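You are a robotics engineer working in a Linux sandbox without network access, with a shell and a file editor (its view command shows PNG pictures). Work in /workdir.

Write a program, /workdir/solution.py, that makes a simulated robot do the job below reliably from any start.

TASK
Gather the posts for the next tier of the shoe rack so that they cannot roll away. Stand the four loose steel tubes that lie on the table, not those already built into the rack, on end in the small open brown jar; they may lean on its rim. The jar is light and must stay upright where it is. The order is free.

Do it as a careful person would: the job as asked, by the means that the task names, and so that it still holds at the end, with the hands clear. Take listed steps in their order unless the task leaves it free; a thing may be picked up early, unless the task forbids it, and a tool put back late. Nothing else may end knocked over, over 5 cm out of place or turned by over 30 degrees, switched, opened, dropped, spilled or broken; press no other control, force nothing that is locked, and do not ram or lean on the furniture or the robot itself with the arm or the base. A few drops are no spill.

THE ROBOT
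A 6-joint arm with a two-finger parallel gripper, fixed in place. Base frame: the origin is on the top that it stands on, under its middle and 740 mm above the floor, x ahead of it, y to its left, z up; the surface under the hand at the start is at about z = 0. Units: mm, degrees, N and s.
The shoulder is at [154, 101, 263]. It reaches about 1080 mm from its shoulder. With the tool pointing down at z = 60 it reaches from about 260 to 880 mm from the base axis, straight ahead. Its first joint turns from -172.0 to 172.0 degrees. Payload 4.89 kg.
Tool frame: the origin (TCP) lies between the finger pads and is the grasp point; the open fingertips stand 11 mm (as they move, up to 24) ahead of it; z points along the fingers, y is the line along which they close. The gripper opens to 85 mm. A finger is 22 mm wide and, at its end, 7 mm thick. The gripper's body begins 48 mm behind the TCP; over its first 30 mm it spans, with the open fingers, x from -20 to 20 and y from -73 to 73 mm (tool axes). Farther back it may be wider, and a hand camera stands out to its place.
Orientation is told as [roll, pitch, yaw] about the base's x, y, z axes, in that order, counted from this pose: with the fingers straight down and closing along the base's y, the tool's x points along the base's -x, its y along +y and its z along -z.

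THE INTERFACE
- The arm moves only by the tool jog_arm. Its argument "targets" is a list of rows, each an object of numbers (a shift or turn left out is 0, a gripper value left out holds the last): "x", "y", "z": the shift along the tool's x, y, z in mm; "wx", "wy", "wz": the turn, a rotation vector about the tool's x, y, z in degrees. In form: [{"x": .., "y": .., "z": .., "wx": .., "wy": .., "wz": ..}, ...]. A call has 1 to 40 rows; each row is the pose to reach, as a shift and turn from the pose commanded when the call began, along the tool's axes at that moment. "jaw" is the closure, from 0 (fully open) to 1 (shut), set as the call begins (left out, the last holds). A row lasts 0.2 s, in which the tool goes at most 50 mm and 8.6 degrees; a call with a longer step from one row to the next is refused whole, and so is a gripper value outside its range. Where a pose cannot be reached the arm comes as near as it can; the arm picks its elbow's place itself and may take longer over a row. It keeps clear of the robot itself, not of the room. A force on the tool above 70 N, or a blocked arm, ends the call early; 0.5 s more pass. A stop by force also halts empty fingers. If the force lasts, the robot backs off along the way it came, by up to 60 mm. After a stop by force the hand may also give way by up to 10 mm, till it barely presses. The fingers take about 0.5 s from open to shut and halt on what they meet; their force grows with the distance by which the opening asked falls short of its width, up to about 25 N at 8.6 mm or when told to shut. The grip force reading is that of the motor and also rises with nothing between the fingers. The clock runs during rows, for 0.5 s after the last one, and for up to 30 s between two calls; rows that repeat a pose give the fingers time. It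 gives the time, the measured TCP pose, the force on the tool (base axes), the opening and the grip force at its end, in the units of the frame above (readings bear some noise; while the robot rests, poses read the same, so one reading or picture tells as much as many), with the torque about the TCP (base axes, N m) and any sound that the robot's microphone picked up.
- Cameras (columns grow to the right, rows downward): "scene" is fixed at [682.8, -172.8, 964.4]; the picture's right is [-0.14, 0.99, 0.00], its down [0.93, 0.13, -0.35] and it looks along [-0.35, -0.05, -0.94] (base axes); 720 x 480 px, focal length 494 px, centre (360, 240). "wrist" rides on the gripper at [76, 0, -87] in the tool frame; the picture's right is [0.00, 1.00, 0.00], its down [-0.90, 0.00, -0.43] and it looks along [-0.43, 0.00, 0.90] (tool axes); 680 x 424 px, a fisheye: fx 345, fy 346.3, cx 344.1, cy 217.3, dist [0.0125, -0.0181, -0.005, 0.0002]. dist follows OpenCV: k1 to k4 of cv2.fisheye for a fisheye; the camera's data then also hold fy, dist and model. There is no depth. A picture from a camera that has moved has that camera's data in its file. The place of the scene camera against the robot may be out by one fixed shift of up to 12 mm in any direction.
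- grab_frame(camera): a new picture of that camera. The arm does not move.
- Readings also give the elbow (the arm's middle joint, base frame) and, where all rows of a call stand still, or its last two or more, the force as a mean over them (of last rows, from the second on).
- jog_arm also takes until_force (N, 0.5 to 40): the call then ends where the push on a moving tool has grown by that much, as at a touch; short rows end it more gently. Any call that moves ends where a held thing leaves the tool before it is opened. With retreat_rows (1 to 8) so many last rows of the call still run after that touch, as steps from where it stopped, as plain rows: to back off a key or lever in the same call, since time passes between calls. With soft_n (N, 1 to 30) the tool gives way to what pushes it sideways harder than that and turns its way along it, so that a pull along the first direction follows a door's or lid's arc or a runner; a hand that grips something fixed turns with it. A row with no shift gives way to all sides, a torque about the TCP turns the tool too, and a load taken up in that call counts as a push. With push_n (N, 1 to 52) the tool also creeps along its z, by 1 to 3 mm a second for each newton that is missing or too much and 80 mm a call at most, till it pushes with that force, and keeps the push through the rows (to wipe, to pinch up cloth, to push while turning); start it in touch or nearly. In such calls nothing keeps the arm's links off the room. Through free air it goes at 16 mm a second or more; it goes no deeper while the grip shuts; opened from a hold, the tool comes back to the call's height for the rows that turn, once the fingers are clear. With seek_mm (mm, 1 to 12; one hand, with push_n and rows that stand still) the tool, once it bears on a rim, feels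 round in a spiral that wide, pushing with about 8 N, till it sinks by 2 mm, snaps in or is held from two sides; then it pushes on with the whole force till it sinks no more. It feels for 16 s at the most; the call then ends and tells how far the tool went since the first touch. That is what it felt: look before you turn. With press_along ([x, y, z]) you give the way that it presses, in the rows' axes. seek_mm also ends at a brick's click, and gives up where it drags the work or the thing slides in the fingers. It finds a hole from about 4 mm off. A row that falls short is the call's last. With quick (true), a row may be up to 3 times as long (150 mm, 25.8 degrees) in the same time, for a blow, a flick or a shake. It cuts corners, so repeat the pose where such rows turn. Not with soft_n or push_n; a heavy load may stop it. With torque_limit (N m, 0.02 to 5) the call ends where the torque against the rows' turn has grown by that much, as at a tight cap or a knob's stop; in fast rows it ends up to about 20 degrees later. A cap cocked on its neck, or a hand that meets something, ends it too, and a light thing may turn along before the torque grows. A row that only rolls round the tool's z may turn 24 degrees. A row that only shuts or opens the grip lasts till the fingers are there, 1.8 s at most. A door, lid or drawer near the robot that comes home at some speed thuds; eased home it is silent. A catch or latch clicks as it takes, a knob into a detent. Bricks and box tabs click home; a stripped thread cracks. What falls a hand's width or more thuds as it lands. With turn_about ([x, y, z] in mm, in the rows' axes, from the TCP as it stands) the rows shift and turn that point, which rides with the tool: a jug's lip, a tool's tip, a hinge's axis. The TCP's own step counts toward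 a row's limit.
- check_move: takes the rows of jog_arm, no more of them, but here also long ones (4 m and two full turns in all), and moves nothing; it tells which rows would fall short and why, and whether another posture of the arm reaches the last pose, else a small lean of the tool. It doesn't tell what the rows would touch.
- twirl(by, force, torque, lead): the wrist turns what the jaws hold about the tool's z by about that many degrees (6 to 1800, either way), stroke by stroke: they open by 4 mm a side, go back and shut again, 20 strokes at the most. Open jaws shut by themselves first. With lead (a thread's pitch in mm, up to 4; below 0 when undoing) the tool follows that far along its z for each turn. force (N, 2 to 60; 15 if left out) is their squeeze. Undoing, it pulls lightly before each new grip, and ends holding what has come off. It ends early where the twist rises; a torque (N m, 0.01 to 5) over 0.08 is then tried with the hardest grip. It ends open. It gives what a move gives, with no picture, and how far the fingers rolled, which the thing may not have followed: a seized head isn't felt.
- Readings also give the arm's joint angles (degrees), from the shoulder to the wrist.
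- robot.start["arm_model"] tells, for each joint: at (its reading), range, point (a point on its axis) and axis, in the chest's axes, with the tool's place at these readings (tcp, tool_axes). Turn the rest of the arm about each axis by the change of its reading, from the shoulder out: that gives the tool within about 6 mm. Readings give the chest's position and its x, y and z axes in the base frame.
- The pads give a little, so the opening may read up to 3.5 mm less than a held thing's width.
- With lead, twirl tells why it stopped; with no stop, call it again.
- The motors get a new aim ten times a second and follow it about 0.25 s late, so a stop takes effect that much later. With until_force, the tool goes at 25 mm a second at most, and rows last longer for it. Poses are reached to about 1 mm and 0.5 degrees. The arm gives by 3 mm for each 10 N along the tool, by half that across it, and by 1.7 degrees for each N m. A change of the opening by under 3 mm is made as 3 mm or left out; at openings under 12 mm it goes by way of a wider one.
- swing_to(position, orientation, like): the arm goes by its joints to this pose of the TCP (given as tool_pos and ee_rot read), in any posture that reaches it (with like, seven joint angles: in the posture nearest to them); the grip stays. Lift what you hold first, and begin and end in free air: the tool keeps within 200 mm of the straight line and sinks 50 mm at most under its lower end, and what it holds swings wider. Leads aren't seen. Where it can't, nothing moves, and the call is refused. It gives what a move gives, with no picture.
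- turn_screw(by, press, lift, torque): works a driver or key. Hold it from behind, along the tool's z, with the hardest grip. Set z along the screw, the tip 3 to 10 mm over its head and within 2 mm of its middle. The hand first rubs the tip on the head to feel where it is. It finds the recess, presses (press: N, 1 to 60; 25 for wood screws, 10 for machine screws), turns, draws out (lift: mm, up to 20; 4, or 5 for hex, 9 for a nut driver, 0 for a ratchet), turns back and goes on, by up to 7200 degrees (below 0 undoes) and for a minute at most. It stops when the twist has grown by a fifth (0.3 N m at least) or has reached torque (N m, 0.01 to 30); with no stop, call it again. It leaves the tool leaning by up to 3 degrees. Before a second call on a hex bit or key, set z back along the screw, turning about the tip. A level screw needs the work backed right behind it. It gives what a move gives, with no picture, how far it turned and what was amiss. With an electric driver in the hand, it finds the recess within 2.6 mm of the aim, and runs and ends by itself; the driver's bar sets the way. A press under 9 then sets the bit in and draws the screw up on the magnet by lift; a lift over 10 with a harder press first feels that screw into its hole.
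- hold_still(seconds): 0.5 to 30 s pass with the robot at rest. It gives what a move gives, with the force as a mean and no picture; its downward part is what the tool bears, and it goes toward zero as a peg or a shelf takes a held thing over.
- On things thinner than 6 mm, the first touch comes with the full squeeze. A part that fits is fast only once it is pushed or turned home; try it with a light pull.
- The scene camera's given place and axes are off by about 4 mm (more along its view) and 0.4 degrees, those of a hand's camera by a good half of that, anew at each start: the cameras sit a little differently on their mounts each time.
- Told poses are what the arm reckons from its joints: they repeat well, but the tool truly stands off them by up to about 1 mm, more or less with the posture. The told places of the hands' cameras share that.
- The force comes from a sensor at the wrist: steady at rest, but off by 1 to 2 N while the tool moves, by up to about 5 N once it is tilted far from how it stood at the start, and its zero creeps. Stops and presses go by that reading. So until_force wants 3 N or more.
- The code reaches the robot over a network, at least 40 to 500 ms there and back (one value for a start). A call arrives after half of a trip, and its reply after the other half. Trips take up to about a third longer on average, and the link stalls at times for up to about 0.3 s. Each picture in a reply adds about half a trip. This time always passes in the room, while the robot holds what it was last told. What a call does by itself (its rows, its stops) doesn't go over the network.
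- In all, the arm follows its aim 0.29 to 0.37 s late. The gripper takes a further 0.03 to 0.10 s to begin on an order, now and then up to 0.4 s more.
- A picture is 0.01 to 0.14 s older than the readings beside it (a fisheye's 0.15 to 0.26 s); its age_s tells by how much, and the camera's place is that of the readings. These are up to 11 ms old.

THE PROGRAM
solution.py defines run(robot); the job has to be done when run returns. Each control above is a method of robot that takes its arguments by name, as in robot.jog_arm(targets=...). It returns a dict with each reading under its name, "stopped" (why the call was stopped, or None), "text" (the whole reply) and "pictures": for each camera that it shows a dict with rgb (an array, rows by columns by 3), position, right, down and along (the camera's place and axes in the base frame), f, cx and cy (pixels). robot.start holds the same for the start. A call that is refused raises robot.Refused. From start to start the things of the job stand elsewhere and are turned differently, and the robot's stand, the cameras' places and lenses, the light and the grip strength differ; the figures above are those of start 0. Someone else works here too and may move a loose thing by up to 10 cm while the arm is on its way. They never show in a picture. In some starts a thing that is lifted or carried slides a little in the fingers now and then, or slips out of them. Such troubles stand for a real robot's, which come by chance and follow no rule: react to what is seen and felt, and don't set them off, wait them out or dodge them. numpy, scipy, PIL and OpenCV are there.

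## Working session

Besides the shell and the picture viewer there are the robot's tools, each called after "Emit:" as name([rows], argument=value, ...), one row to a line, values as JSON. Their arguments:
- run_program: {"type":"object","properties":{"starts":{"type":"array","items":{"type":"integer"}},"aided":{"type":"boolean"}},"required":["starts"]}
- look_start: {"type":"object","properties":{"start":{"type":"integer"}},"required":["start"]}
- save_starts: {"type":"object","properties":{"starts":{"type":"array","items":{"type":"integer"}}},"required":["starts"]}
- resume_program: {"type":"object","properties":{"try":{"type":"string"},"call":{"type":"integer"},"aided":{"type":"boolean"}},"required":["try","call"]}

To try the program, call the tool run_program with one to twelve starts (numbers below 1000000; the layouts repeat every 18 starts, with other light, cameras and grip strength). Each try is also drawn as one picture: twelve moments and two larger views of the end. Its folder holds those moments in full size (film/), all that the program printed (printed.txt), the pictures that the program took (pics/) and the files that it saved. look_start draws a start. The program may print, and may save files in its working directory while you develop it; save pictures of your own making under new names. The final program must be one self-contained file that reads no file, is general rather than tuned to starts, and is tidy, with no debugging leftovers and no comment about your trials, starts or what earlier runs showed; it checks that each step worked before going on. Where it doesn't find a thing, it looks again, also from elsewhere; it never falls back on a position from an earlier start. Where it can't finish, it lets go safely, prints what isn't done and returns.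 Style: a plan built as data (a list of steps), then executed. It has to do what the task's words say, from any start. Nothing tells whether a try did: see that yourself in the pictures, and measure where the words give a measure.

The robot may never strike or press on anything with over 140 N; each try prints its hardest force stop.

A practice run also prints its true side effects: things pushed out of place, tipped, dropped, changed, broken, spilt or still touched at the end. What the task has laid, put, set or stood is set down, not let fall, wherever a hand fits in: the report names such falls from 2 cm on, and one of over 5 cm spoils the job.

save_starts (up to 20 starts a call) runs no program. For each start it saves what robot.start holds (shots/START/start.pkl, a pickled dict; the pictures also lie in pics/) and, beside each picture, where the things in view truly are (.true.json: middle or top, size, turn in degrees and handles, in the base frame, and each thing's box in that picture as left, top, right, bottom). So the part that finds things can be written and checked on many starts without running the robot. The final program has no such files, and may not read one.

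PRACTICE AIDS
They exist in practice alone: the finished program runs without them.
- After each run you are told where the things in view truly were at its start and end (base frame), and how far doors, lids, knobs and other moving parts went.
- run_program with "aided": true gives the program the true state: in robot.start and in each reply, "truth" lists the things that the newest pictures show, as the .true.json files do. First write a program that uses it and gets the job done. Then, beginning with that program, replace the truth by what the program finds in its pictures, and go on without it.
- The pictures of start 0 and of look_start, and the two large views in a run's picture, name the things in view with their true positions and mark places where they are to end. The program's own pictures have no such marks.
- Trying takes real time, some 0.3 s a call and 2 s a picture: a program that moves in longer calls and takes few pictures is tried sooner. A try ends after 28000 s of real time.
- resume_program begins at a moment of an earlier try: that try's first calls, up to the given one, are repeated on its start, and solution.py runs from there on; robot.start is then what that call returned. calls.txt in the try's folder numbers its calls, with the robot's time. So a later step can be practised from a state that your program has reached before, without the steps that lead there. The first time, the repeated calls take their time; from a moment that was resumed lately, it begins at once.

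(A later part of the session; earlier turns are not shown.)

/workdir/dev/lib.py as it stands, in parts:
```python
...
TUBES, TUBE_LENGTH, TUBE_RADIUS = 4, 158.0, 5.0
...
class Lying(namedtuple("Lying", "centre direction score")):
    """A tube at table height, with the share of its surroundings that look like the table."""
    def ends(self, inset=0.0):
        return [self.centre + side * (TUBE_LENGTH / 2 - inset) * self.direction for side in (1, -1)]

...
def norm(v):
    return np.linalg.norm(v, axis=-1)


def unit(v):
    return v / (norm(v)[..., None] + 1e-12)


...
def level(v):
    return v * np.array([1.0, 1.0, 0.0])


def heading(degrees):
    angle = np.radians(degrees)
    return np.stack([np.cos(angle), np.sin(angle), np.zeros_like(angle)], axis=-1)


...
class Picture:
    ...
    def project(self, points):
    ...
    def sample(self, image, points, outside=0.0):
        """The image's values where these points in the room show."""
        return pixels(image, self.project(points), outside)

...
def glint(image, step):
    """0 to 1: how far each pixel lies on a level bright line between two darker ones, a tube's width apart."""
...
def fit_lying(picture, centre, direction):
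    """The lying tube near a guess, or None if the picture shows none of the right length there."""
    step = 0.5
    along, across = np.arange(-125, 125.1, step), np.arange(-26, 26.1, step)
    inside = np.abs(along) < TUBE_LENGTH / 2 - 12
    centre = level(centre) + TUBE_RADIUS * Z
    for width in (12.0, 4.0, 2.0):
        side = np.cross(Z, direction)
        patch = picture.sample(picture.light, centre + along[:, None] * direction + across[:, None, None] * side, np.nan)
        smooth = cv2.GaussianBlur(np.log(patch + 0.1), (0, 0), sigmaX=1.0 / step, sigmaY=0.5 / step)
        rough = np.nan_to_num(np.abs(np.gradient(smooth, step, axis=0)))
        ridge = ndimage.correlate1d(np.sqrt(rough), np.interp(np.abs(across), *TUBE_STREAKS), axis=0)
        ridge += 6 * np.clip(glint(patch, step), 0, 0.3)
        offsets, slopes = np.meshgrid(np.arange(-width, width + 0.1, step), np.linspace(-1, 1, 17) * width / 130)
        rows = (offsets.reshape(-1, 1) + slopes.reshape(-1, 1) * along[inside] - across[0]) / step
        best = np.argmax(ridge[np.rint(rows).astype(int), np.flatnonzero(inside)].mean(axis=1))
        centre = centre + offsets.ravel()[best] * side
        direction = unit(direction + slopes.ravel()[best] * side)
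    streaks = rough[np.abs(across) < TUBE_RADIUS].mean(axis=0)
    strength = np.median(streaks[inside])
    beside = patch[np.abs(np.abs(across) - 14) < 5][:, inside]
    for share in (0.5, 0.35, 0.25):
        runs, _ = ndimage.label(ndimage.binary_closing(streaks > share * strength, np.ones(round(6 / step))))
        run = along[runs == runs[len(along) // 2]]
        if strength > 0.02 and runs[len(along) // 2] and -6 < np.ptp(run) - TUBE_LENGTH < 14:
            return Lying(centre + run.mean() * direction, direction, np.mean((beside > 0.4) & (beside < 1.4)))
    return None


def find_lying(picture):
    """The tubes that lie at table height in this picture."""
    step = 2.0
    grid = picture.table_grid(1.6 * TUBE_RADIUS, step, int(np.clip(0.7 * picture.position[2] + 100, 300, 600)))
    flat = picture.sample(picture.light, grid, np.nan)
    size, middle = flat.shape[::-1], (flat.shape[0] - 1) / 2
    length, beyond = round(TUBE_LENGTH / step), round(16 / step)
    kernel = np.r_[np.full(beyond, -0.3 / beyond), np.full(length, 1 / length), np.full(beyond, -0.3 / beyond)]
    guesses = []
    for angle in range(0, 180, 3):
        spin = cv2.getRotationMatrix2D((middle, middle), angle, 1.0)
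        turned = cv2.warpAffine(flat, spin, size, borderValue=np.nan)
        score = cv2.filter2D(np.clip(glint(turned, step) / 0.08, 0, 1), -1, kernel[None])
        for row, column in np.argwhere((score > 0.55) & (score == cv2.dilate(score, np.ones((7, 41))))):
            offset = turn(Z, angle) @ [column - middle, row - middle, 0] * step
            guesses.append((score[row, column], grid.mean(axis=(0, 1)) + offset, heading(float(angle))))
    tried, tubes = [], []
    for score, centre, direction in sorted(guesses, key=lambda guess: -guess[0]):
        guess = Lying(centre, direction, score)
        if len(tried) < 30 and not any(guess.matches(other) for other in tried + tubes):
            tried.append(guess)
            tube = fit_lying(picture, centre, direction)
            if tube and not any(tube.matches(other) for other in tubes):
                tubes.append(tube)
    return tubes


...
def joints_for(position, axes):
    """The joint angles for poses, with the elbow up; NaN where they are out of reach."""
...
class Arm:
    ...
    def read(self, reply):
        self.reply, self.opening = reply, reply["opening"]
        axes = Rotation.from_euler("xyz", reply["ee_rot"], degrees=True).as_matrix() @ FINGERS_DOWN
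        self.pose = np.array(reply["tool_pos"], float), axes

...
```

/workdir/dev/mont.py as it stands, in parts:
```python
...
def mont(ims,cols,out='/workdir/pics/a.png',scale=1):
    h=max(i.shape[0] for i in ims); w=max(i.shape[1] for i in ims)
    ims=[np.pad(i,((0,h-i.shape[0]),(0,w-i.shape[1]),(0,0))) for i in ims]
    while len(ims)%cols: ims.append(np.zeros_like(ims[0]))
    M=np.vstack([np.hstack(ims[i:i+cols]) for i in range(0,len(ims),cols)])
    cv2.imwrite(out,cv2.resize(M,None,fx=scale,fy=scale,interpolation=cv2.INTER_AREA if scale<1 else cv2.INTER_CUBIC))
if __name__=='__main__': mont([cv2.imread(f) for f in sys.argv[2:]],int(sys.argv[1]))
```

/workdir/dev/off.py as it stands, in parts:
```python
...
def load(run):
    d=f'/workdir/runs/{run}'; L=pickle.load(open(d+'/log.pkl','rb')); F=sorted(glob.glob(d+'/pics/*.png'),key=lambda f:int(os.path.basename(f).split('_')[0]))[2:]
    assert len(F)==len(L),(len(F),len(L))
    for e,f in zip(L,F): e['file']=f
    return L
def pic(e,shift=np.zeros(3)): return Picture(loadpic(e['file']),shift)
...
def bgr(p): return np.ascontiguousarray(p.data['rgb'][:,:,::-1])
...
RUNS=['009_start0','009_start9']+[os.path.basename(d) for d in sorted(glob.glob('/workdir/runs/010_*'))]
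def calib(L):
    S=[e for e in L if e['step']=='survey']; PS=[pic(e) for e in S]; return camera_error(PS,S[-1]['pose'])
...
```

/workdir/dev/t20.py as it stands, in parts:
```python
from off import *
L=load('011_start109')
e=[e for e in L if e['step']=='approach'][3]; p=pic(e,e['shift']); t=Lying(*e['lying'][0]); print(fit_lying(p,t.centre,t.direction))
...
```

Emit:
run_program(starts=[130,131,132,133,135,137])

```text
start 130: the program ran to its end; ended at 1345 s after 604 calls; force stops 0; side effects: tube was dropped, not set down; tube was dropped, not set down; tube was dropped, not set down; tube was dropped, not set down; picture: runs/015_start130/film.png
truly, at the start (base frame, mm): loose steel tube middle [537.0, -15.0, 5.0], turned -45.0 degrees; brown jar middle [325.0, -408.0, 40.0], turned 80.0 degrees; loose steel tube middle [579.0, -57.0, 5.0], turned -45.0 degrees; loose steel tube middle [622.0, -99.0, 5.0], turned -45.0 degrees; loose steel tube middle [551.0, -297.0, 5.0], turned -45.0 degrees; flask cup middle [794.0, -429.0, 232.0], turned -25.0 degrees
truly, at the end (base frame, mm): loose steel tube middle [331.0, -398.0, 83.0], turned -143.0 degrees; brown jar middle [326.0, -408.0, 40.0], turned 80.0 degrees; loose steel tube middle [322.0, -394.0, 83.0], turned 44.0 degrees; loose steel tube middle [314.0, -413.0, 78.0], turned -126.0 degrees; loose steel tube middle [314.0, -400.0, 82.0], turned -60.0 degrees; flask cup middle [794.0, -429.0, 232.0], turned -25.0 degrees
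truly, parts that move: carton lid turns from 0 (shut) to 170 (open) degrees: -0 at the start, -0 to -0 on the way, -0 at the end; drill chuck turns from 0 (shut) to 360 (open) degrees: -0 at the start, -0 to -0 on the way, -0 at the end
9p st0 552,-295 621,-99 579,-55 536,-14
DROP [ 456 -377  238] c4 g35/116 X carry t=92 Setback: injected drop.
8p st0 578,-56 621,-99 536,-13 381,-448
DROP [ 365 -353  492] c0 g45/118 X carry t=205 Setback: injected drop.
6p st0 578,-55 535,-13 620,-97 360,-464
c100 g45/118 >45/122 gap14.0 z2.4 j2 [10]
DROP [ 436 -244  176] c3 g45/131 X carry t=388 Setback: injected drop.
6p st1 536,-13 578,-55 387,-314
DROP [ 361 -286  279] c1 g45/118 X carry t=490 Setback: injected drop.
8p st1 269,-335 577,-56 536,-14
c0 g45/118 >45/120 gap5.1 z3.3 j1 [10, 24]
DROP [ 586 -145  430] c0 g45/118 X carry t=704 Setback: injected drop.
 X count t=755 Setback: the camera has no room over the jar.
6p st2 471,-204 535,-14
DROP [ 469 -212  359] c2 g35/116 X carry t=843 Setback: injected drop.
7p st2 454,-219 537,-13
c4 g35/116 >35/116 gap3.8 z3.1 j1 [12, 24, 9]
DROP [ 530 -308  158] c96 g45/118 X carry t=1053 Setback: injected drop.
7p st3 471,-318
DROP [ 469 -383  387] c7 g35/116 X carry t=1169 Setback: injected drop.
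8p st3 445,-527
c24 g45/131 >45/132 gap-0.3 z3.7 j1 [11, 8, 7, 24]
Done: 4 tubes stand in the jar.

start 131: the program ran to its end; ended at 1610 s after 632 calls; force stops 0; side effects: tube was dropped, not set down; tube was dropped, not set down; tube was dropped, not set down; picture: runs/015_start131/film.png
truly, at the start (base frame, mm): loose steel tube middle [501.0, 21.0, 5.0], turned -45.0 degrees; brown jar middle [462.0, -165.0, 40.0], turned 7.0 degrees; loose steel tube middle [544.0, -22.0, 5.0], turned -45.0 degrees; loose steel tube middle [586.0, -64.0, 5.0], turned -45.0 degrees; loose steel tube middle [516.0, -262.0, 5.0], turned -45.0 degrees; flask cup middle [759.0, -394.0, 232.0], turned -25.0 degrees; phone middle [648.0, -157.0, 50.0], turned -84.0 degrees; mate cup middle [690.0, -324.0, 49.0], turned -45.0 degrees; vacuum flask middle [759.0, -394.0, 118.0], turned -25.0 degrees; carton lid middle [757.0, -145.0, 55.0], turned to -0.0 degrees (shut 0.0, open 170.0); green carton middle [757.0, -145.0, 27.0], turned -84.0 degrees
truly, at the end (base frame, mm): loose steel tube middle [458.0, -167.0, 81.0], turned 97.0 degrees; brown jar middle [462.0, -165.0, 40.0], turned 7.0 degrees; loose steel tube middle [451.0, -174.0, 81.0], turned 169.0 degrees; loose steel tube middle [460.0, -179.0, 82.0], turned 171.0 degrees; loose steel tube middle [470.0, -177.0, 82.0], turned 13.0 degrees; flask cup middle [759.0, -394.0, 232.0], turned -25.0 degrees; phone middle [648.0, -157.0, 50.0], turned -84.0 degrees; mate cup middle [690.0, -324.0, 49.0], turned -45.0 degrees; vacuum flask middle [759.0, -394.0, 118.0], turned -25.0 degrees; carton lid middle [757.0, -145.0, 55.0], turned to -0.0 degrees (shut 0.0, open 170.0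); green carton middle [757.0, -145.0, 27.0], turned -84.0 degrees
truly, parts that move: carton lid turns from 0 (shut) to 170 (open) degrees: -0 at the start, -0 to -0 on the way, -0 at the end; drill chuck turns from 0 (shut) to 360 (open) degrees: -0 at the start, -0 to -0 on the way, -0 at the end; clutch ring turns from -80 (shut) to 80 (open) degrees: -0 at the start, -0 to -0 on the way, -0 at the end; gear switch slides from 0 (shut) to 10 (open) mm: 0 at the start, 0 to 0 on the way, 0 at the end; battery catch turns from 0 (shut) to 14 (open) degrees: -0 at the start, -0 to -0 on the way, -0 at the end; drill trigger slides from 0 (shut) to 7 (open) mm: -0 at the start, -0 to -0 on the way, -0 at the end
8p st0 542,-21 499,21 585,-64 515,-261
DROP [ 529 -110  193] c5 g35/116 X carry t=104 Setback: injected drop.
9p st0 586,-63 499,22 542,-20 494,-187
DROP [395 -46 351] c2 g45/118 X carry t=234 Setback: injected drop.
8p st0 542,-22 585,-65 499,21 318,28?
c22 g45/131 >45/132 gap14.0 z3.3 j2 [10]
DROP [536 -28 472] c6 g25/110 X carry t=474 Setback: injected drop.
8p st1 484,-80 501,20 318,26?
DROP [481 -80 191] c0 g45/118 X carry t=603 Setback: injected drop.
 X count t=660 Setback: the camera has no room over the jar.
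5p st1 499,18 767,207 459,-101
c3 g45/118 >44/118 gap5.2 z3.2 j1 [15, 10]
DROP [504  25 247] c90 g35/116 X carry t=879 Setback: injected drop.
11p st2 493,13 320,27?
DROP [ 584 -114  301] c88 g45/131 X carry t=1031 Setback: injected drop.
8p st2 452,-28 320,27?
c89 g35/116 >35/116 gap4.5 z3.6 j1 [15, 13, 11]
DROP [478 -40 475] c106 g25/110 X carry t=1300 Setback: injected drop.
8p st3 513,-145
DROP [ 484 -109  486] c2 g45/118 X carry t=1418 Setback: injected drop.
7p st3 479,-103
c60 g25/110 >26/112 gap1.4 z3.4 j2 [15, 12, 13, 16]
Done: 4 tubes stand in the jar.

start 132: the program ran to its end; ended at 1554 s after 670 calls; force stops 0; side effects: tube was dropped, not set down; tube was dropped, not set down; tube was dropped, not set down; picture: runs/015_start132/film.png
truly, at the start (base frame, mm): loose steel tube middle [510.0, -369.0, 5.0], turned 180.0 degrees; brown jar middle [530.0, 49.0, 40.0], turned 139.0 degrees; loose steel tube middle [450.0, -369.0, 5.0], turned 180.0 degrees; loose steel tube middle [390.0, -369.0, 5.0], turned 180.0 degrees; loose steel tube middle [300.0, -179.0, 5.0], turned 180.0 degrees; flask cup middle [35.0, -258.0, 232.0], turned -160.0 degrees; vacuum flask middle [35.0, -258.0, 118.0], turned -160.0 degrees; mate cup middle [133.0, -258.0, 49.0], turned 180.0 degrees
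truly, at the end (base frame, mm): loose steel tube middle [528.0, 63.0, 78.0], turned 43.0 degrees; brown jar middle [530.0, 51.0, 40.0], turned 139.0 degrees; loose steel tube middle [540.0, 52.0, 81.0], turned 144.0 degrees; loose steel tube middle [519.0, 60.0, 82.0], turned -11.0 degrees; loose steel tube middle [538.0, 62.0, 81.0], turned 154.0 degrees; flask cup middle [35.0, -258.0, 232.0], turned -160.0 degrees; vacuum flask middle [35.0, -258.0, 118.0], turned -160.0 degrees; mate cup middle [133.0, -258.0, 49.0], turned 180.0 degrees
truly, parts that move: carton lid turns from 0 (shut) to 170 (open) degrees: -0 at the start, -0 to -0 on the way, -0 at the end; drill chuck turns from 0 (shut) to 360 (open) degrees: -0 at the start, -0 to -0 on the way, -0 at the end; clutch ring turns from -80 (shut) to 80 (open) degrees: -0 at the start, -0 to -0 on the way, -0 at the end; gear switch slides from 0 (shut) to 10 (open) mm: 0 at the start, 0 to 0 on the way, 0 at the end; drill trigger slides from 0 (shut) to 7 (open) mm: -0 at the start, -0 to -0 on the way, -0 at the end; battery catch turns from 0 (shut) to 14 (open) degrees: -0 at the start, -0 to -0 on the way, -0 at the end
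7p st0 390,-369 450,-370 300,-179 510,-369
DROP [ 498 -150  243] c56 g25/110 X carry t=86 Setback: injected drop.
8p st0 452,-367 511,-368 392,-368 522,-65
DROP [529 -64 446] c3 g35/116 X carry t=195 Setback: injected drop.
8p st0 452,-369 512,-369 390,-369 551,-400
c14 g25/110 >26/111 gap14.0 z3.5 j3 [10]
DROP [ 449 -370  398] c0 g45/118 X carry t=403 Setback: injected drop.
9p st1 450,-345 391,-367 574,-142
DROP [640 -68 189] c2 g35/116 X carry t=523 Setback: injected drop.
7p st1 390,-370 450,-348 593,14
c1 g45/118 >45/119 gap5.0 z4.4 j2 [11, 10]
DROP [505 -70 445] c0 g45/118 X carry t=758 Setback: injected drop.
6p st2 390,-368 479,6
DROP [477   3 188] c0 g45/118 X carry t=860 Setback: injected drop.
7p st2 391,-369 479,9
c3 g45/118 >46/120 gap0.2 z3.4 j3 [15, 15, 23]
DROP [416 -32 257] c31 g45/131 X carry t=1067 Setback: injected drop.
6p st3 453,50
 X approach t=1154 Setback: the tube does not lie where it was seen.
7p st3 453,49
DROP [418  17 377] c17 g25/110 X carry t=1276 Setback: injected drop.
7p st3 511,-11
 X approach t=1361 Setback: the tube does not lie where it was seen.
7p st3 511,-11
c17 g25/110 >27/113 gap-0.3 z3.1 j2 [12, 15, 15, 24]
Done: 4 tubes stand in the jar.

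start 133: the program ran to its end; ended at 1648 s after 630 calls; force stops 0; side effects: tube was dropped, not set down; tube was dropped, not set down; tube was dropped, not set down; tube was dropped, not set down; picture: runs/015_start133/film.png
truly, at the start (base frame, mm): loose steel tube middle [537.0, -15.0, 5.0], turned -45.0 degrees; brown jar middle [386.0, -397.0, 40.0], turned 54.0 degrees; loose steel tube middle [579.0, -57.0, 5.0], turned -45.0 degrees; loose steel tube middle [622.0, -99.0, 5.0], turned -45.0 degrees; loose steel tube middle [551.0, -297.0, 5.0], turned -45.0 degrees
truly, at the end (base frame, mm): loose steel tube middle [384.0, -401.0, 82.0], turned -154.0 degrees; brown jar middle [385.0, -397.0, 40.0], turned 53.0 degrees; loose steel tube middle [373.0, -392.0, 79.0], turned -22.0 degrees; loose steel tube middle [378.0, -410.0, 82.0], turned 64.0 degrees; loose steel tube middle [371.0, -403.0, 82.0], turned 77.0 degrees
truly, parts that move: carton lid turns from 0 (shut) to 170 (open) degrees: -0 at the start, -0 to -0 on the way, -0 at the end; drill chuck turns from 0 (shut) to 360 (open) degrees: -0 at the start, -0 to -0 on the way, -0 at the end; clutch ring turns from -80 (shut) to 80 (open) degrees: -0 at the start, -0 to -0 on the way, -0 at the end; drill trigger slides from 0 (shut) to 7 (open) mm: -0 at the start, -0 to -0 on the way, -0 at the end; gear switch slides from 0 (shut) to 10 (open) mm: 0 at the start, 0 to 0 on the way, 0 at the end; battery catch turns from 0 (shut) to 14 (open) degrees: -0 at the start, -0 to -0 on the way, -0 at the end
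8p st0 552,-296 621,-98 577,-57 535,-14
DROP [ 468 -293  190] c5 g35/116 X carry t=100 Setback: injected drop.
9p st0 460,-416 534,-15 577,-57 620,-100
DROP [ 475 -403  354] c4 g35/116 X carry t=224 Setback: injected drop.
8p st0 534,-15 576,-56 618,-100 456,-459
c14 g25/110 >26/110 gap14.0 z2.4 j3 [9]
DROP [ 606 -154  469] c10 g45/118 X carry t=438 Setback: injected drop.
8p st1 577,-56 534,-14 555,-181
DROP [ 510 -400  347] c13 g25/110 X carry t=564 Setback: injected drop.
8p st1 577,-56 534,-13 412,-454
 X approach t=689 Setback: the tube does not lie where it was seen.
7p st1 576,-56 534,-13 415,-452
c17 g45/131 >45/133 gap5.2 z3.9 j1 [10, 11]
DROP [572 -63 368] c12 g25/110 X carry t=949 Setback: injected drop.
7p st2 534,-13 545,-88
DROP [543 -94 498] c8 g35/116 X carry t=1090 Setback: injected drop.
6p st2 519,-116 533,-13
c1 g45/118 >45/118 gap5.2 z2.9 j3 [10, 10, 12]
DROP [ 496 -318  431] c93 g35/116 X carry t=1325 Setback: injected drop.
6p st3 450,-384
DROP [ 420 -282  296] c3 g45/118 X carry t=1445 Setback: injected drop.
7p st3 480,-347
c3 g45/118 >45/118 gap2.0 z4.2 j1 [22, 10, 11, 13]
Done: 4 tubes stand in the jar.

start 135: the program ran to its end; ended at 1948 s after 814 calls; force stops 0; side effects: tube on the floor; tube was dropped, not set down; tube was dropped, not set down; tube was dropped, not set down; picture: runs/015_start135/film.png
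truly, at the start (base frame, mm): loose steel tube middle [156.0, 678.0, 5.0], turned 45.0 degrees; brown jar middle [311.0, 317.0, 40.0], turned 142.0 degrees; loose steel tube middle [199.0, 720.0, 5.0], turned 45.0 degrees; loose steel tube middle [241.0, 763.0, 5.0], turned 45.0 degrees; loose steel tube middle [439.0, 692.0, 5.0], turned 45.0 degrees; flat side panel middle [118.0, 563.0, 0.0], its own corners [[152.0, 447.0, 0.0], [232.0, 524.0, 0.0], [83.0, 679.0, 0.0], [3.0, 601.0, 0.0]], 100% lying open; inner tier steel tube middle [-49.0, 329.0, 211.0], turned -29.0 degrees; flat side panel middle [80.0, 612.0, 1.0], its own corners [[109.0, 494.0, 1.0], [193.0, 568.0, 1.0], [51.0, 729.0, 0.0], [-33.0, 655.0, 0.0]], 100% lying open; inner tier side panel middle [-51.0, 325.0, 110.0], its own corners [[-78.0, 276.0, 18.0], [-24.0, 374.0, 18.0], [-24.0, 374.0, 202.0], [-78.0, 276.0, 202.0]], 5% lying open; phone middle [334.0, 825.0, 50.0], turned 5.0 degrees; inner tier steel tube middle [-49.0, 329.0, 8.0], turned -29.0 degrees; panel sleeve middle [-51.0, 325.0, 8.0], turned -29.0 degrees
truly, at the end (base frame, mm): brown jar middle [311.0, 317.0, 40.0], turned 142.0 degrees; loose steel tube middle [325.0, 321.0, 82.0], turned -153.0 degrees; loose steel tube middle [341.0, -198.0, -735.0], turned 143.0 degrees; flat side panel middle [110.0, 561.0, 0.0], its own corners [[135.0, 443.0, 0.0], [222.0, 514.0, 0.0], [85.0, 680.0, 0.0], [-1.0, 609.0, 0.0]], 100% lying open; flat side panel middle [77.0, 612.0, 1.0], its own corners [[101.0, 493.0, 1.0], [188.0, 563.0, 1.0], [54.0, 731.0, 0.0], [-33.0, 661.0, 0.0]], 100% lying open; phone middle [334.0, 825.0, 50.0], turned 5.0 degrees; carton lid middle [322.0, 934.0, 55.0], turned to -0.0 degrees (shut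 0.0, open 170.0); inner tier side panel middle [-59.0, 314.0, 110.0], its own corners [[-87.0, 265.0, 18.0], [-31.0, 362.0, 18.0], [-32.0, 363.0, 202.0], [-87.0, 266.0, 202.0]], 5% lying open; green carton middle [322.0, 934.0, 27.0], turned 5.0 degrees; rack shelf middle [-192.0, 491.0, 110.0], turned -30.0 degrees; inner tier steel tube middle [-58.0, 316.0, 8.0], turned -30.0 degrees; rack shelf middle [-143.0, 789.0, 23.0], turned 45.0 degrees; panel sleeve middle [-59.0, 314.0, 8.0], turned -30.0 degrees; mate cup middle [502.0, 866.0, 49.0], turned 45.0 degrees
truly, parts that move: carton lid turns from 0 (shut) to 170 (open) degrees: -0 at the start, -0 to -0 on the way, -0 at the end; drill chuck turns from 0 (shut) to 360 (open) degrees: -0 at the start, -0 to -0 on the way, -0 at the end; clutch ring turns from -80 (shut) to 80 (open) degrees: -0 at the start, -0 to -0 on the way, -0 at the end; gear switch slides from 0 (shut) to 10 (open) mm: 0 at the start, 0 to 0 on the way, 0 at the end; drill trigger slides from 0 (shut) to 7 (open) mm: -0 at the start, -0 to -0 on the way, -0 at the end; battery catch turns from 0 (shut) to 14 (open) degrees: -0 at the start, -0 to -0 on the way, -0 at the end
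7p st0 153,676 195,718 237,761 434,692
DROP [245 537 209] c84 g35/116 X carry t=92 Setback: injected drop.
10p st0 240,762 197,719 437,693 282,528
 X approach t=191 Setback: the tube does not lie where it was seen.
7p st0 435,692 194,719 279,528 236,761
 X approach t=270 Setback: the tube does not lie where it was seen.
8p st0 438,692 197,720 240,763 291,529
 X approach t=350 Setback: the tube does not lie where it was seen.
8p st0 438,691 198,719 240,762 292,530
DROP [275 525 372] c38 g25/110 X carry t=456 Setback: injected drop.
8p st0 437,693 239,763 197,720 232,520?
 X approach t=535 Setback: the tube does not lie where it was seen.
7p st0 437,695 239,764 195,721 229,520?
 X approach t=617 Setback: the tube does not lie where it was seen.
7p st0 437,695 240,764 197,721 232,520?
c36 g45/118 >46/114 gap14.0 z3.0 j1 [8]
DROP [430 530 371] c8 g25/110 X carry t=828 Setback: injected drop.
6p st1 195,718 237,761 442,294
DROP [446 294 449] c2 g45/118 X carry t=932 Setback: injected drop.
23p st1 237,763 197,720
 X approach t=1107 Setback: a move fell short.
12p st1 197,720 240,762 -51,347?
 X approach t=1223 Setback: the tube does not lie where it was seen.
28p st1 198,720 238,764 -246,607
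c0 g45/118 >43/114 gap6.8 z8.1 j2 [9, 9]
DROP [214 679 440] c2 g45/118 X carry t=1624 Setback: injected drop.
8p st2 347,505 -17,815?
DROP [347 502 222] c8 g45/118 X carry t=1741 Setback: injected drop.
8p st2 348,498 131,648
c9 g45/118 >45/118 gap5.2 z3.8 j0 [9, 10, 12]
 X approach t=1944 Setback: the tube does not lie where it was seen.
Not done: 1 of 4 tubes are not known to stand in the jar.

start 137: the program ran to its end; ended at 905 s after 413 calls; force stops 0; side effects: tube was dropped, not set down; tube was dropped, not set down; picture: runs/015_start137/film.png
truly, at the start (base frame, mm): loose steel tube middle [390.0, 319.0, 5.0], turned 0.0 degrees; brown jar middle [542.0, 123.0, 40.0], turned 158.0 degrees; loose steel tube middle [450.0, 319.0, 5.0], turned 0.0 degrees; loose steel tube middle [510.0, 319.0, 5.0], turned 0.0 degrees; loose steel tube middle [600.0, 129.0, 5.0], turned 0.0 degrees; rack shelf middle [24.0, 436.0, 110.0], turned -74.0 degrees; inner tier steel tube middle [-115.0, 606.0, 211.0], turned -74.0 degrees; inner tier steel tube middle [-2.0, 217.0, 211.0], turned -74.0 degrees; panel sleeve middle [-119.0, 605.0, 211.0], turned -74.0 degrees; panel sleeve middle [-6.0, 216.0, 211.0], turned -74.0 degrees; rack shelf middle [257.0, 609.0, 23.0], turned 0.0 degrees; flat side panel middle [289.0, 326.0, 1.0], its own corners [[227.0, 222.0, 1.0], [338.0, 215.0, 1.0], [351.0, 430.0, 0.0], [240.0, 437.0, 0.0]], 100% lying open; inner tier side panel middle [-119.0, 605.0, 110.0], its own corners [[-65.0, 620.0, 18.0], [-173.0, 589.0, 18.0], [-173.0, 589.0, 202.0], [-65.0, 620.0, 202.0]], 5% lying open; inner tier side panel middle [-6.0, 216.0, 110.0], its own corners [[-60.0, 200.0, 18.0], [48.0, 232.0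, 18.0], [48.0, 232.0, 202.0], [-60.0, 200.0, 202.0]], 5% lying open; rack shelf middle [-141.0, 388.0, 110.0], turned -74.0 degrees; flat side panel middle [281.0, 265.0, 0.0], its own corners [[223.0, 158.0, 0.0], [335.0, 157.0, 0.0], [339.0, 371.0, 0.0], [227.0, 373.0, 0.0]], 100% lying open
truly, at the end (base frame, mm): loose steel tube middle [390.0, 319.0, 5.0], turned 0.0 degrees; brown jar middle [543.0, 122.0, 40.0], turned 158.0 degrees; loose steel tube middle [450.0, 319.0, 5.0], turned 0.0 degrees; loose steel tube middle [486.0, 204.0, 5.0], turned -14.0 degrees; loose steel tube middle [543.0, 108.0, 83.0], turned -174.0 degrees; inner tier steel tube middle [-2.0, 217.0, 211.0], turned -74.0 degrees; panel sleeve middle [-6.0, 216.0, 211.0], turned -74.0 degrees; inner tier side panel middle [-6.0, 216.0, 110.0], its own corners [[-60.0, 200.0, 18.0], [48.0, 232.0, 18.0], [48.0, 232.0, 202.0], [-60.0, 200.0, 202.0]], 5% lying open; rack shelf middle [24.0, 436.0, 110.0], turned -74.0 degrees; flat side panel middle [281.0, 265.0, 0.0], its own corners [[223.0, 158.0, 0.0], [335.0, 157.0, 0.0], [339.0, 371.0, 0.0], [227.0, 373.0, 0.0]], 100% lying open; flat side panel middle [289.0, 326.0, 1.0], its own corners [[227.0, 222.0, 1.0], [338.0, 215.0, 1.0], [351.0, 430.0, 0.0], [240.0, 437.0, 0.0]], 100% lying open; panel sleeve middle [-6.0, 216.0, 8.0], turned -74.0 degrees; middle tier steel tube middle [-167.0, 169.0, 211.0], turned -74.0 degrees; panel sleeve middle [-171.0, 168.0, 211.0], turned -74.0 degrees; rack shelf middle [-141.0, 388.0, 110.0], turned -74.0 degrees; middle tier side panel middle [-171.0, 168.0, 110.0], its own corners [[-225.0, 152.0, 18.0], [-117.0, 184.0, 18.0], [-117.0, 184.0, 202.0], [-225.0, 152.0, 202.0]], 6% lying open
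truly, parts that move: carton lid turns from 0 (shut) to 170 (open) degrees: -0 at the start, -0 to -0 on the way, -0 at the end; drill chuck turns from 0 (shut) to 360 (open) degrees: -0 at the start, -0 to -0 on the way, -0 at the end; clutch ring turns from -80 (shut) to 80 (open) degrees: -0 at the start, -0 to -0 on the way, -0 at the end; drill trigger slides from 0 (shut) to 7 (open) mm: -0 at the start, -0 to -0 on the way, -0 at the end; battery catch turns from 0 (shut) to 14 (open) degrees: -0 at the start, -0 to -0 on the way, -0 at the end; gear switch slides from 0 (shut) to 10 (open) mm: 0 at the start, 0 to 0 on the way, 0 at the end
10p st0 389,318 510,318 450,318 599,129
DROP [471 201 174] c31 g45/118 X carry t=110 Setback: injected drop.
8p st0 451,317 511,317 391,317 484,130
DROP [486 128 247] c3 g35/116 X carry t=222 Setback: injected drop.
8p st0 391,318 451,318 511,318 499,90
c4 g35/116 >35/116 gap14.0 X insert t=370 Setback: a move fell short.
8p st0 451,318 390,318 510,318 498,91
c5 g35/116 >34/116 gap14.0 z4.4 j1 [11]
DROP [508 305 363] c14 g45/131 X carry t=620 Setback: injected drop.
8p st1 387,318 447,319 508,298
DROP [510 301 373] c2 g45/118 X carry t=735 Setback: injected drop.
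 X count t=791 Setback: the camera has no room over the jar.
 X survey t=805 Setback: the camera finds no place over the table.
 X survey t=819 Setback: the camera finds no place over the table.
 X survey t=833 Setback: the camera finds no place over the table.
 X survey t=846 Setback: the camera finds no place over the table.
 X survey t=861 Setback: the camera finds no place over the table.
 X survey t=875 Setback: the camera finds no place over the table.
 X survey t=889 Setback: the camera finds no place over the table.
 X survey t=903 Setback: the camera finds no place over the table.
Not done: 3 of 4 tubes are not known to stand in the jar.
```

```bash
cd /workdir/dev; cat > t25.py <<'EOF'
from off import *
def show(run,t0,t1):
    print(run)
    for e in load(run):
        if t0<e['time']<t1 and e['camera']=='wrist': print('  ',e['step'],round(e['time']),e['pose'][0],joints_for(*e['pose']))
show('015_start137',320,385); show('015_start137',765,840); show('015_start130',738,770); show('015_start135',1080,1120)
ims=[]
for run,ts in (('015_start132',(1154,1361)),('015_start133',(689,)),('015_start135',(191,270,350,535,617,1223))):
    L=load(run)
    for t in ts:
        e=min([e for e in L if e['step']=='approach'],key=lambda e:abs(e['time']-t)); p=pic(e,e['shift']); im=bgr(p)
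        for o in e['lying']:
            for q in p.project(np.array(Lying(*o).ends())): cv2.circle(im,tuple(map(int,q)),4,(0,255,255),1)
        ims.append(im[:,130:550])
mont(ims,3,scale=.85)
EOF
python t25.py; grep -E "^(1[3-9][0-9]|3[7-9][0-9]|40[0-9]) " ../runs/015_start137/calls.txt | awk '$2>355&&$2<375||$2>770&&$2<810' | tr '\n' ';'
```

```text
015_start137
   carry 348 [678.   44.5 298.4] [ -13.7   50.7   41.4   38.3   76.7 -170.7]
   gauge 351 [645.7  62.  217.1] [ -13.1   47.4   59.7   53.1   75.9 -169.9]
015_start137
   survey 767 [ 49.7 542.5 330.9] [  88.4    5.8  109.   126.9  116.5 -142.6]
   survey 771 [413.6 578.9 336.2] [  52.9   22.3   83.6  115.3  106.1 -144.6]
   survey 774 [163.6 532.9 330.4] [  75.3    5.2  109.3  127.3  114.1 -139.3]
   survey 778 [ 57.5 379.5 326.6] [ 88.8  -4.9 114.9  96.2 120.7 -55.9]
   survey 783 [177.8 279.8 329.9] [ 53.8 -16.2 119.4  87.3 105.3 -34.6]
   survey 792 [177.8 279.8 329.9] [ 53.8 -16.2 119.4  87.3 105.3 -34.6]
   survey 807 [177.8 279.8 329.9] [ 53.8 -16.2 119.4  87.3 105.3 -34.6]
   survey 820 [177.8 279.8 329.9] [ 53.8 -16.2 119.4  87.3 105.3 -34.6]
   survey 834 [177.8 279.8 329.9] [ 53.8 -16.2 119.4  87.3 105.3 -34.6]
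015_start130
   survey 744 [ 207.  -211.5  326.2] [-126.   -48.7  135.7   65.2   63.1   48.5]
   survey 746 [ 200.6 -232.1  390.5] [-114.6  -34.5  121.1   63.    68.    38.8]
   survey 756 [ 200.8 -233.6  521. ] [-114.2  -30.2   99.8   46.    68.1   38.9]
   survey 769 [596.9 -60.7 326.7] [-13.   23.7  77.3  73.2 107.5 -22.3]
015_start135
   search 1086 [-115.6  715.6  344.8] [91.2 42.5 43.7 72.6 83.8 76.6]
   search 1096 [552.9  23.5 330. ] [-21.1  20.4  82.9  62.1  74.3  -2.4]
   survey 1109 [104.6 349.8 377.9] [ 54.3 -15.9 111.3  80.7  81.9  42. ]
   survey 1119 [487.9 561.  328.8] [40.6 55.7 21.9 45.5 86.9 -7. ]
150 359.1 s jog_arm;151 362.1 s jog_arm;152 367.3 s jog_arm;153 369.7 s jog_arm;154 371.4 s hold_still;
```

View /workdir/pics/a.png

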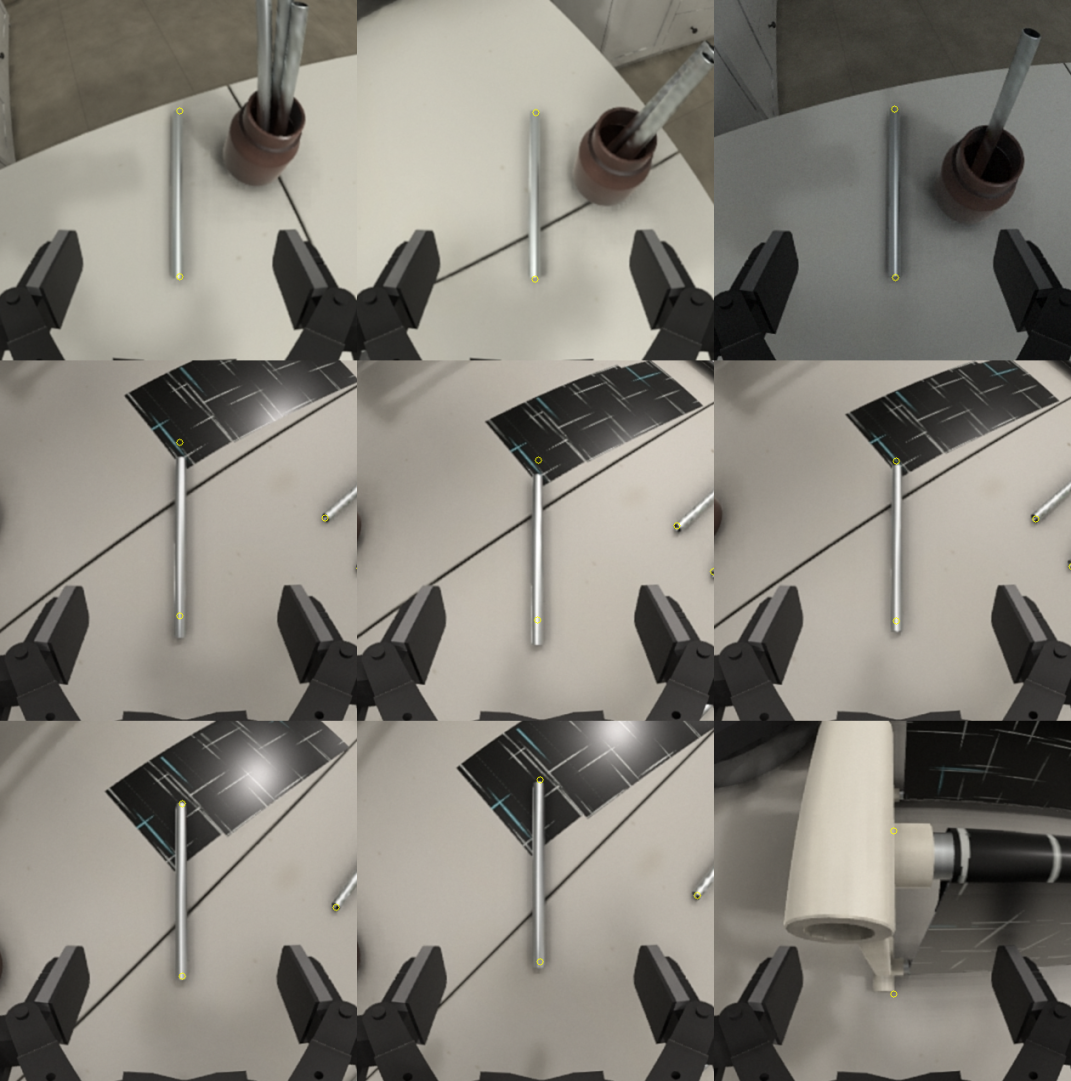

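```bash
cd /workdir/dev; cat > t26.py <<'EOF'
from off import *
def cases():
    for run,ts in (('015_start132',(1154,1361)),('015_start133',(689,)),('015_start135',(191,350,535,617)),('011_start109',(354,))):
        L=load(run)
        for t in ts:
            e=min([e for e in L if e['step']=='approach'],key=lambda e:abs(e['time']-t)); p=pic(e,e['shift']); P,R=e['pose']; u=unit(level(R[:,2]))
            o=min([Lying(*o) for o in e['lying']],key=lambda o:norm(level(o.centre-P-80*u))); yield p,o.centre,o.direction*np.sign(o.direction@u)
if __name__=='__main__':
  ims=[]
  for p,c,d in cases():
    step=.5; al,ac=np.arange(-125,125.1,step),np.arange(-26,26.1,step)
    patch=p.sample(p.light,c+al[:,None]*d+ac[:,None,None]*np.cross(Z,d),np.nan); lg=np.log(patch+.1)
    sm=cv2.GaussianBlur(lg,(0,0),sigmaX=2,sigmaY=1); rough=np.nan_to_num(np.abs(np.gradient(sm,step,axis=0))); st=rough[np.abs(ac)<5].mean(0)
    D=np.nan_to_num(np.abs(np.roll(sm,4,1)-np.roll(sm,-4,1)))[np.abs(ac)<5].mean(0); g=glint(patch,step)[np.abs(ac)<2.5].max(0)
    im=np.vstack([(np.nan_to_num(patch)*150).clip(0,255).astype(np.uint8)[...,None].repeat(3,2),np.full((110,501,3),255,np.uint8)])
    for y,k,col in ((st,500,(255,0,0)),(D,200,(0,0,255)),(g,120,(0,160,0))): cv2.polylines(im,[np.stack([np.arange(501),213-np.clip(y*k,0,108)],1).astype(np.int32)],False,col,1)
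    ims.append(im)
  mont(ims,2,scale=1.1)
EOF
python t26.py
```

```text
(no output)
```

View /workdir/pics/a.png

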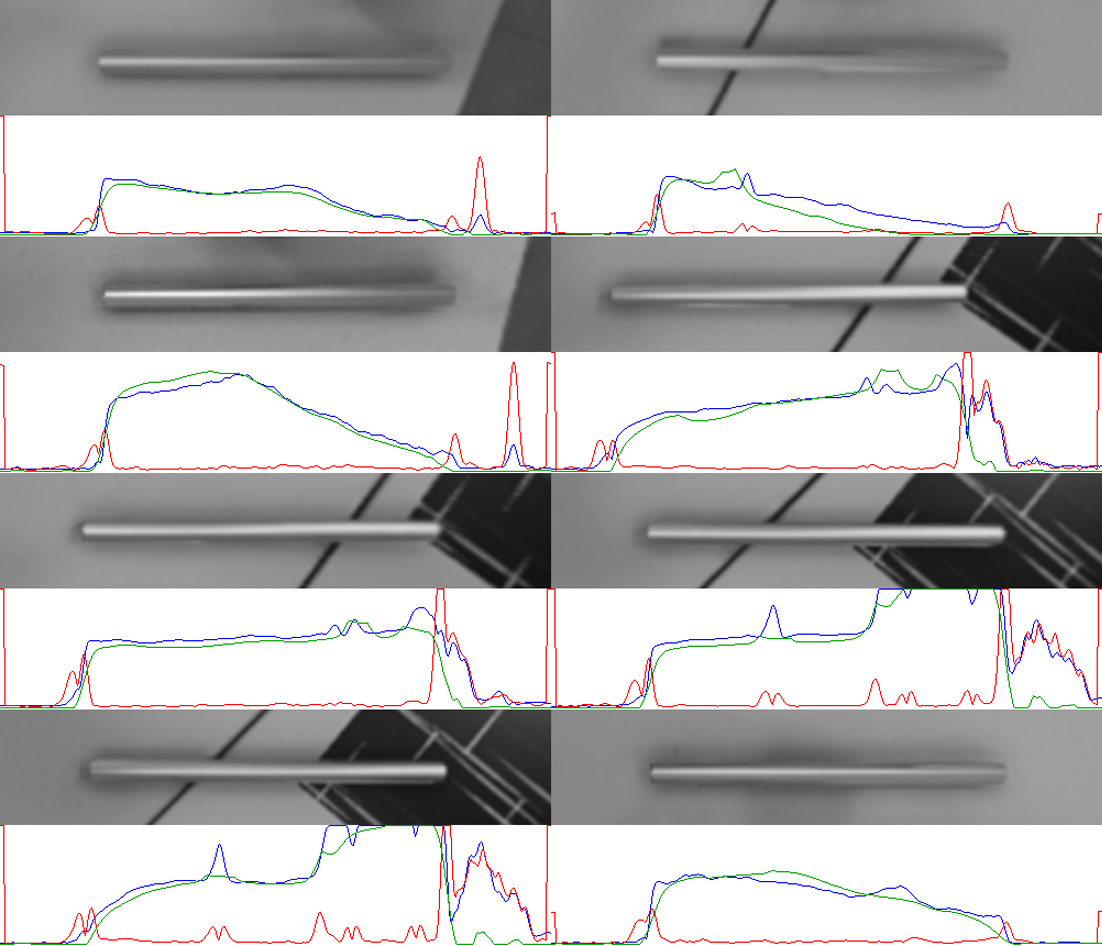

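```bash
cd /workdir/dev; cp p1.py p1_old.py; python - <<'EOF'
s=open('p1.py').read()
old=s[s.index("    streaks = rough[np.abs(across) < TUBE_RADIUS]"):s.index("def find_lying")]
new='''    change = np.nan_to_num(np.abs(np.gradient(smooth, step, axis=1)))[np.abs(across) < TUBE_RADIUS].mean(axis=0)
    edges = change / (change + 3 * np.median(change[inside]) + 0.003)
    half, slack = round(TUBE_LENGTH / 2 / step), round(4 / step)
    middles = np.arange(half + slack, len(along) - half - slack)
    peaks = ndimage.maximum_filter1d(edges, slack + 1) + 0.2 * edges
    ends = np.array([peaks[middles - half], peaks[middles + half]])
    body = ndimage.uniform_filter1d(np.clip(glint(patch, step)[np.abs(across) < 2].max(axis=0) / 0.08, 0, 1), 2 * half)
    best = np.argmax(ends.sum(axis=0) + ends.min(axis=0) + BW * body[middles])
    span = slice(middles[best] - half + 2 * slack, middles[best] + half - 2 * slack)
    beside = patch[np.abs(np.abs(across) - 14) < 5, span]
    gl = np.clip(glint(patch, step)[np.abs(across) < 2].max(axis=0) / 0.08, 0, 1)
    DBG[:] = [ends[:, best].min(), body[middles[best]], max(gl[max(span.start - 60, 0):max(span.start - 28, 1)].mean(), gl[span.stop + 28:span.stop + 60].mean() if span.stop + 28 < len(gl) else 0), np.median(rough[np.abs(across) < TUBE_RADIUS, span].mean(axis=0)), edges[span].max()]
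    if ends[:, best].min() < EMIN:
        return None
    return Lying(centre + along[middles[best]] * direction, direction, np.mean((beside > 0.4) & (beside < 1.4)))
DBG=[];EMIN=0;BW=3


'''
s=s.replace(old,new); open('p1.py','w').write(s)
EOF
cat p1.py p2.py p2b.py p3.py > lib.py; cat > t27.py <<'EOF'
from off import *
import lib,t26
rng=np.random.default_rng(0); np.set_printoptions(precision=2,linewidth=150)
H=[];S=[];F=[]
for run in RUNS:
    L=load(run); sh=calib(L)
    for e in L:
        if e['step']=='approach':
            p=pic(e,sh); P,R=e['pose']; u=unit(level(R[:,2])); t=min([t for t in e['truth'] if 'loose' in t['name']],key=lambda t:norm(level(t['centre']-P-60*u))); c=np.array(t['centre']); d=heading(t['yaw']+90); d*=np.sign(d@u)
            f=fit_lying(p,c+[3,-2,0]+rng.uniform(-20,20)*d,d); H.append([(f.centre-c)@d,(f.centre-c)@np.cross(Z,d),f.score,*DBG])
    C=np.array([t['centre'] for e in L if e['step']=='survey' for t in e['truth'] if 'loose' in t['name']])
    _f=lib.fit_lying
    def spy(p,c,d):
        f=_f(p,c,d); k=C[np.argmin(norm(C-f.centre))]; g=f.centre-k; r=[g@f.direction,np.cross(g,f.direction)[2],f.score,*DBG]
        (S if abs(r[1])<10 and abs(r[0])<50 else F).append(r); return f
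    lib.fit_lying=spy
    for e in L:
        if e['step']=='survey': find_lying(pic(e,sh))
    lib.fit_lying=_f
print('along lat score end body beyond strength inner')
for n,a in (('hover',H),('survey',S),('false',F)):
    print(n,len(a)); print(np.percentile(a,[0,2,10,50,90,98,100],axis=0))
for p,c,d in t26.cases():
    f=fit_lying(p,c,d); print(round((f.centre-c)@d,1),np.array(DBG))
pickle.dump((H,S,F),open('/tmp/hsf.pkl','wb'))
EOF
python t27.py
```

```text
along lat score end body beyond strength inner
hover 39
[[ 0.36 -2.01  1.    0.6   0.95  0.    0.08  0.3 ]
 [ 0.39 -1.8   1.    0.61  0.96  0.    0.08  0.31]
 [ 0.55 -1.09  1.    0.7   1.    0.    0.09  0.33]
 [ 1.64  0.05  1.    0.9   1.    0.05  0.1   0.38]
 [ 2.46  1.27  1.    1.01  1.    0.11  0.13  0.47]
 [ 2.7   1.59  1.    1.03  1.    0.14  0.15  0.51]
 [ 3.12  1.81  1.    1.04  1.    0.15  0.16  0.52]]
survey 532
[[-49.65  -3.66   0.57   0.     0.51   0.     0.03   0.29]
 [-36.82  -2.68   0.73   0.     0.63   0.     0.05   0.34]
 [-10.32  -1.91   0.93   0.25   0.77   0.     0.06   0.38]
 [ -0.31  -0.09   1.     0.47   1.     0.06   0.07   0.48]
 [ 14.65   1.67   1.     0.78   1.     1.     0.1    0.77]
 [ 31.97   2.88   1.     0.88   1.     1.     0.11   0.88]
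 [ 46.42   5.69   1.     0.99   1.     1.     0.12   0.96]]
false 509
[[-553.65 -415.36    0.      0.      0.      0.      0.      0.34]
 [-352.38 -357.95    0.01    0.02    0.      0.      0.01    0.41]
 [-145.89 -159.76    0.07    0.07    0.06    0.      0.04    0.51]
 [   2.78  -37.35    0.52    0.45    0.59    0.03    0.09    0.7 ]
 [ 201.77  214.02    0.99    0.79    0.95    1.      0.15    0.83]
 [ 349.7   279.57    1.      0.91    1.      1.      0.2     0.91]
 [ 470.44  472.3     1.      1.03    1.      1.      0.27    0.96]]
-0.0 [0.9  0.97 0.02 0.09 0.34]
2.0 [0.71 0.76 0.   0.05 0.48]
2.0 [0.9  0.97 0.02 0.14 0.34]
-17.5 [0.96 1.   0.33 0.13 0.48]
-7.0 [1.06 1.   0.23 0.13 0.51]
-1.0 [1.06 1.   0.39 0.14 0.55]
-4.0 [0.92 1.   0.33 0.12 0.71]
1.5 [0.92 1.   0.04 0.11 0.37]
```

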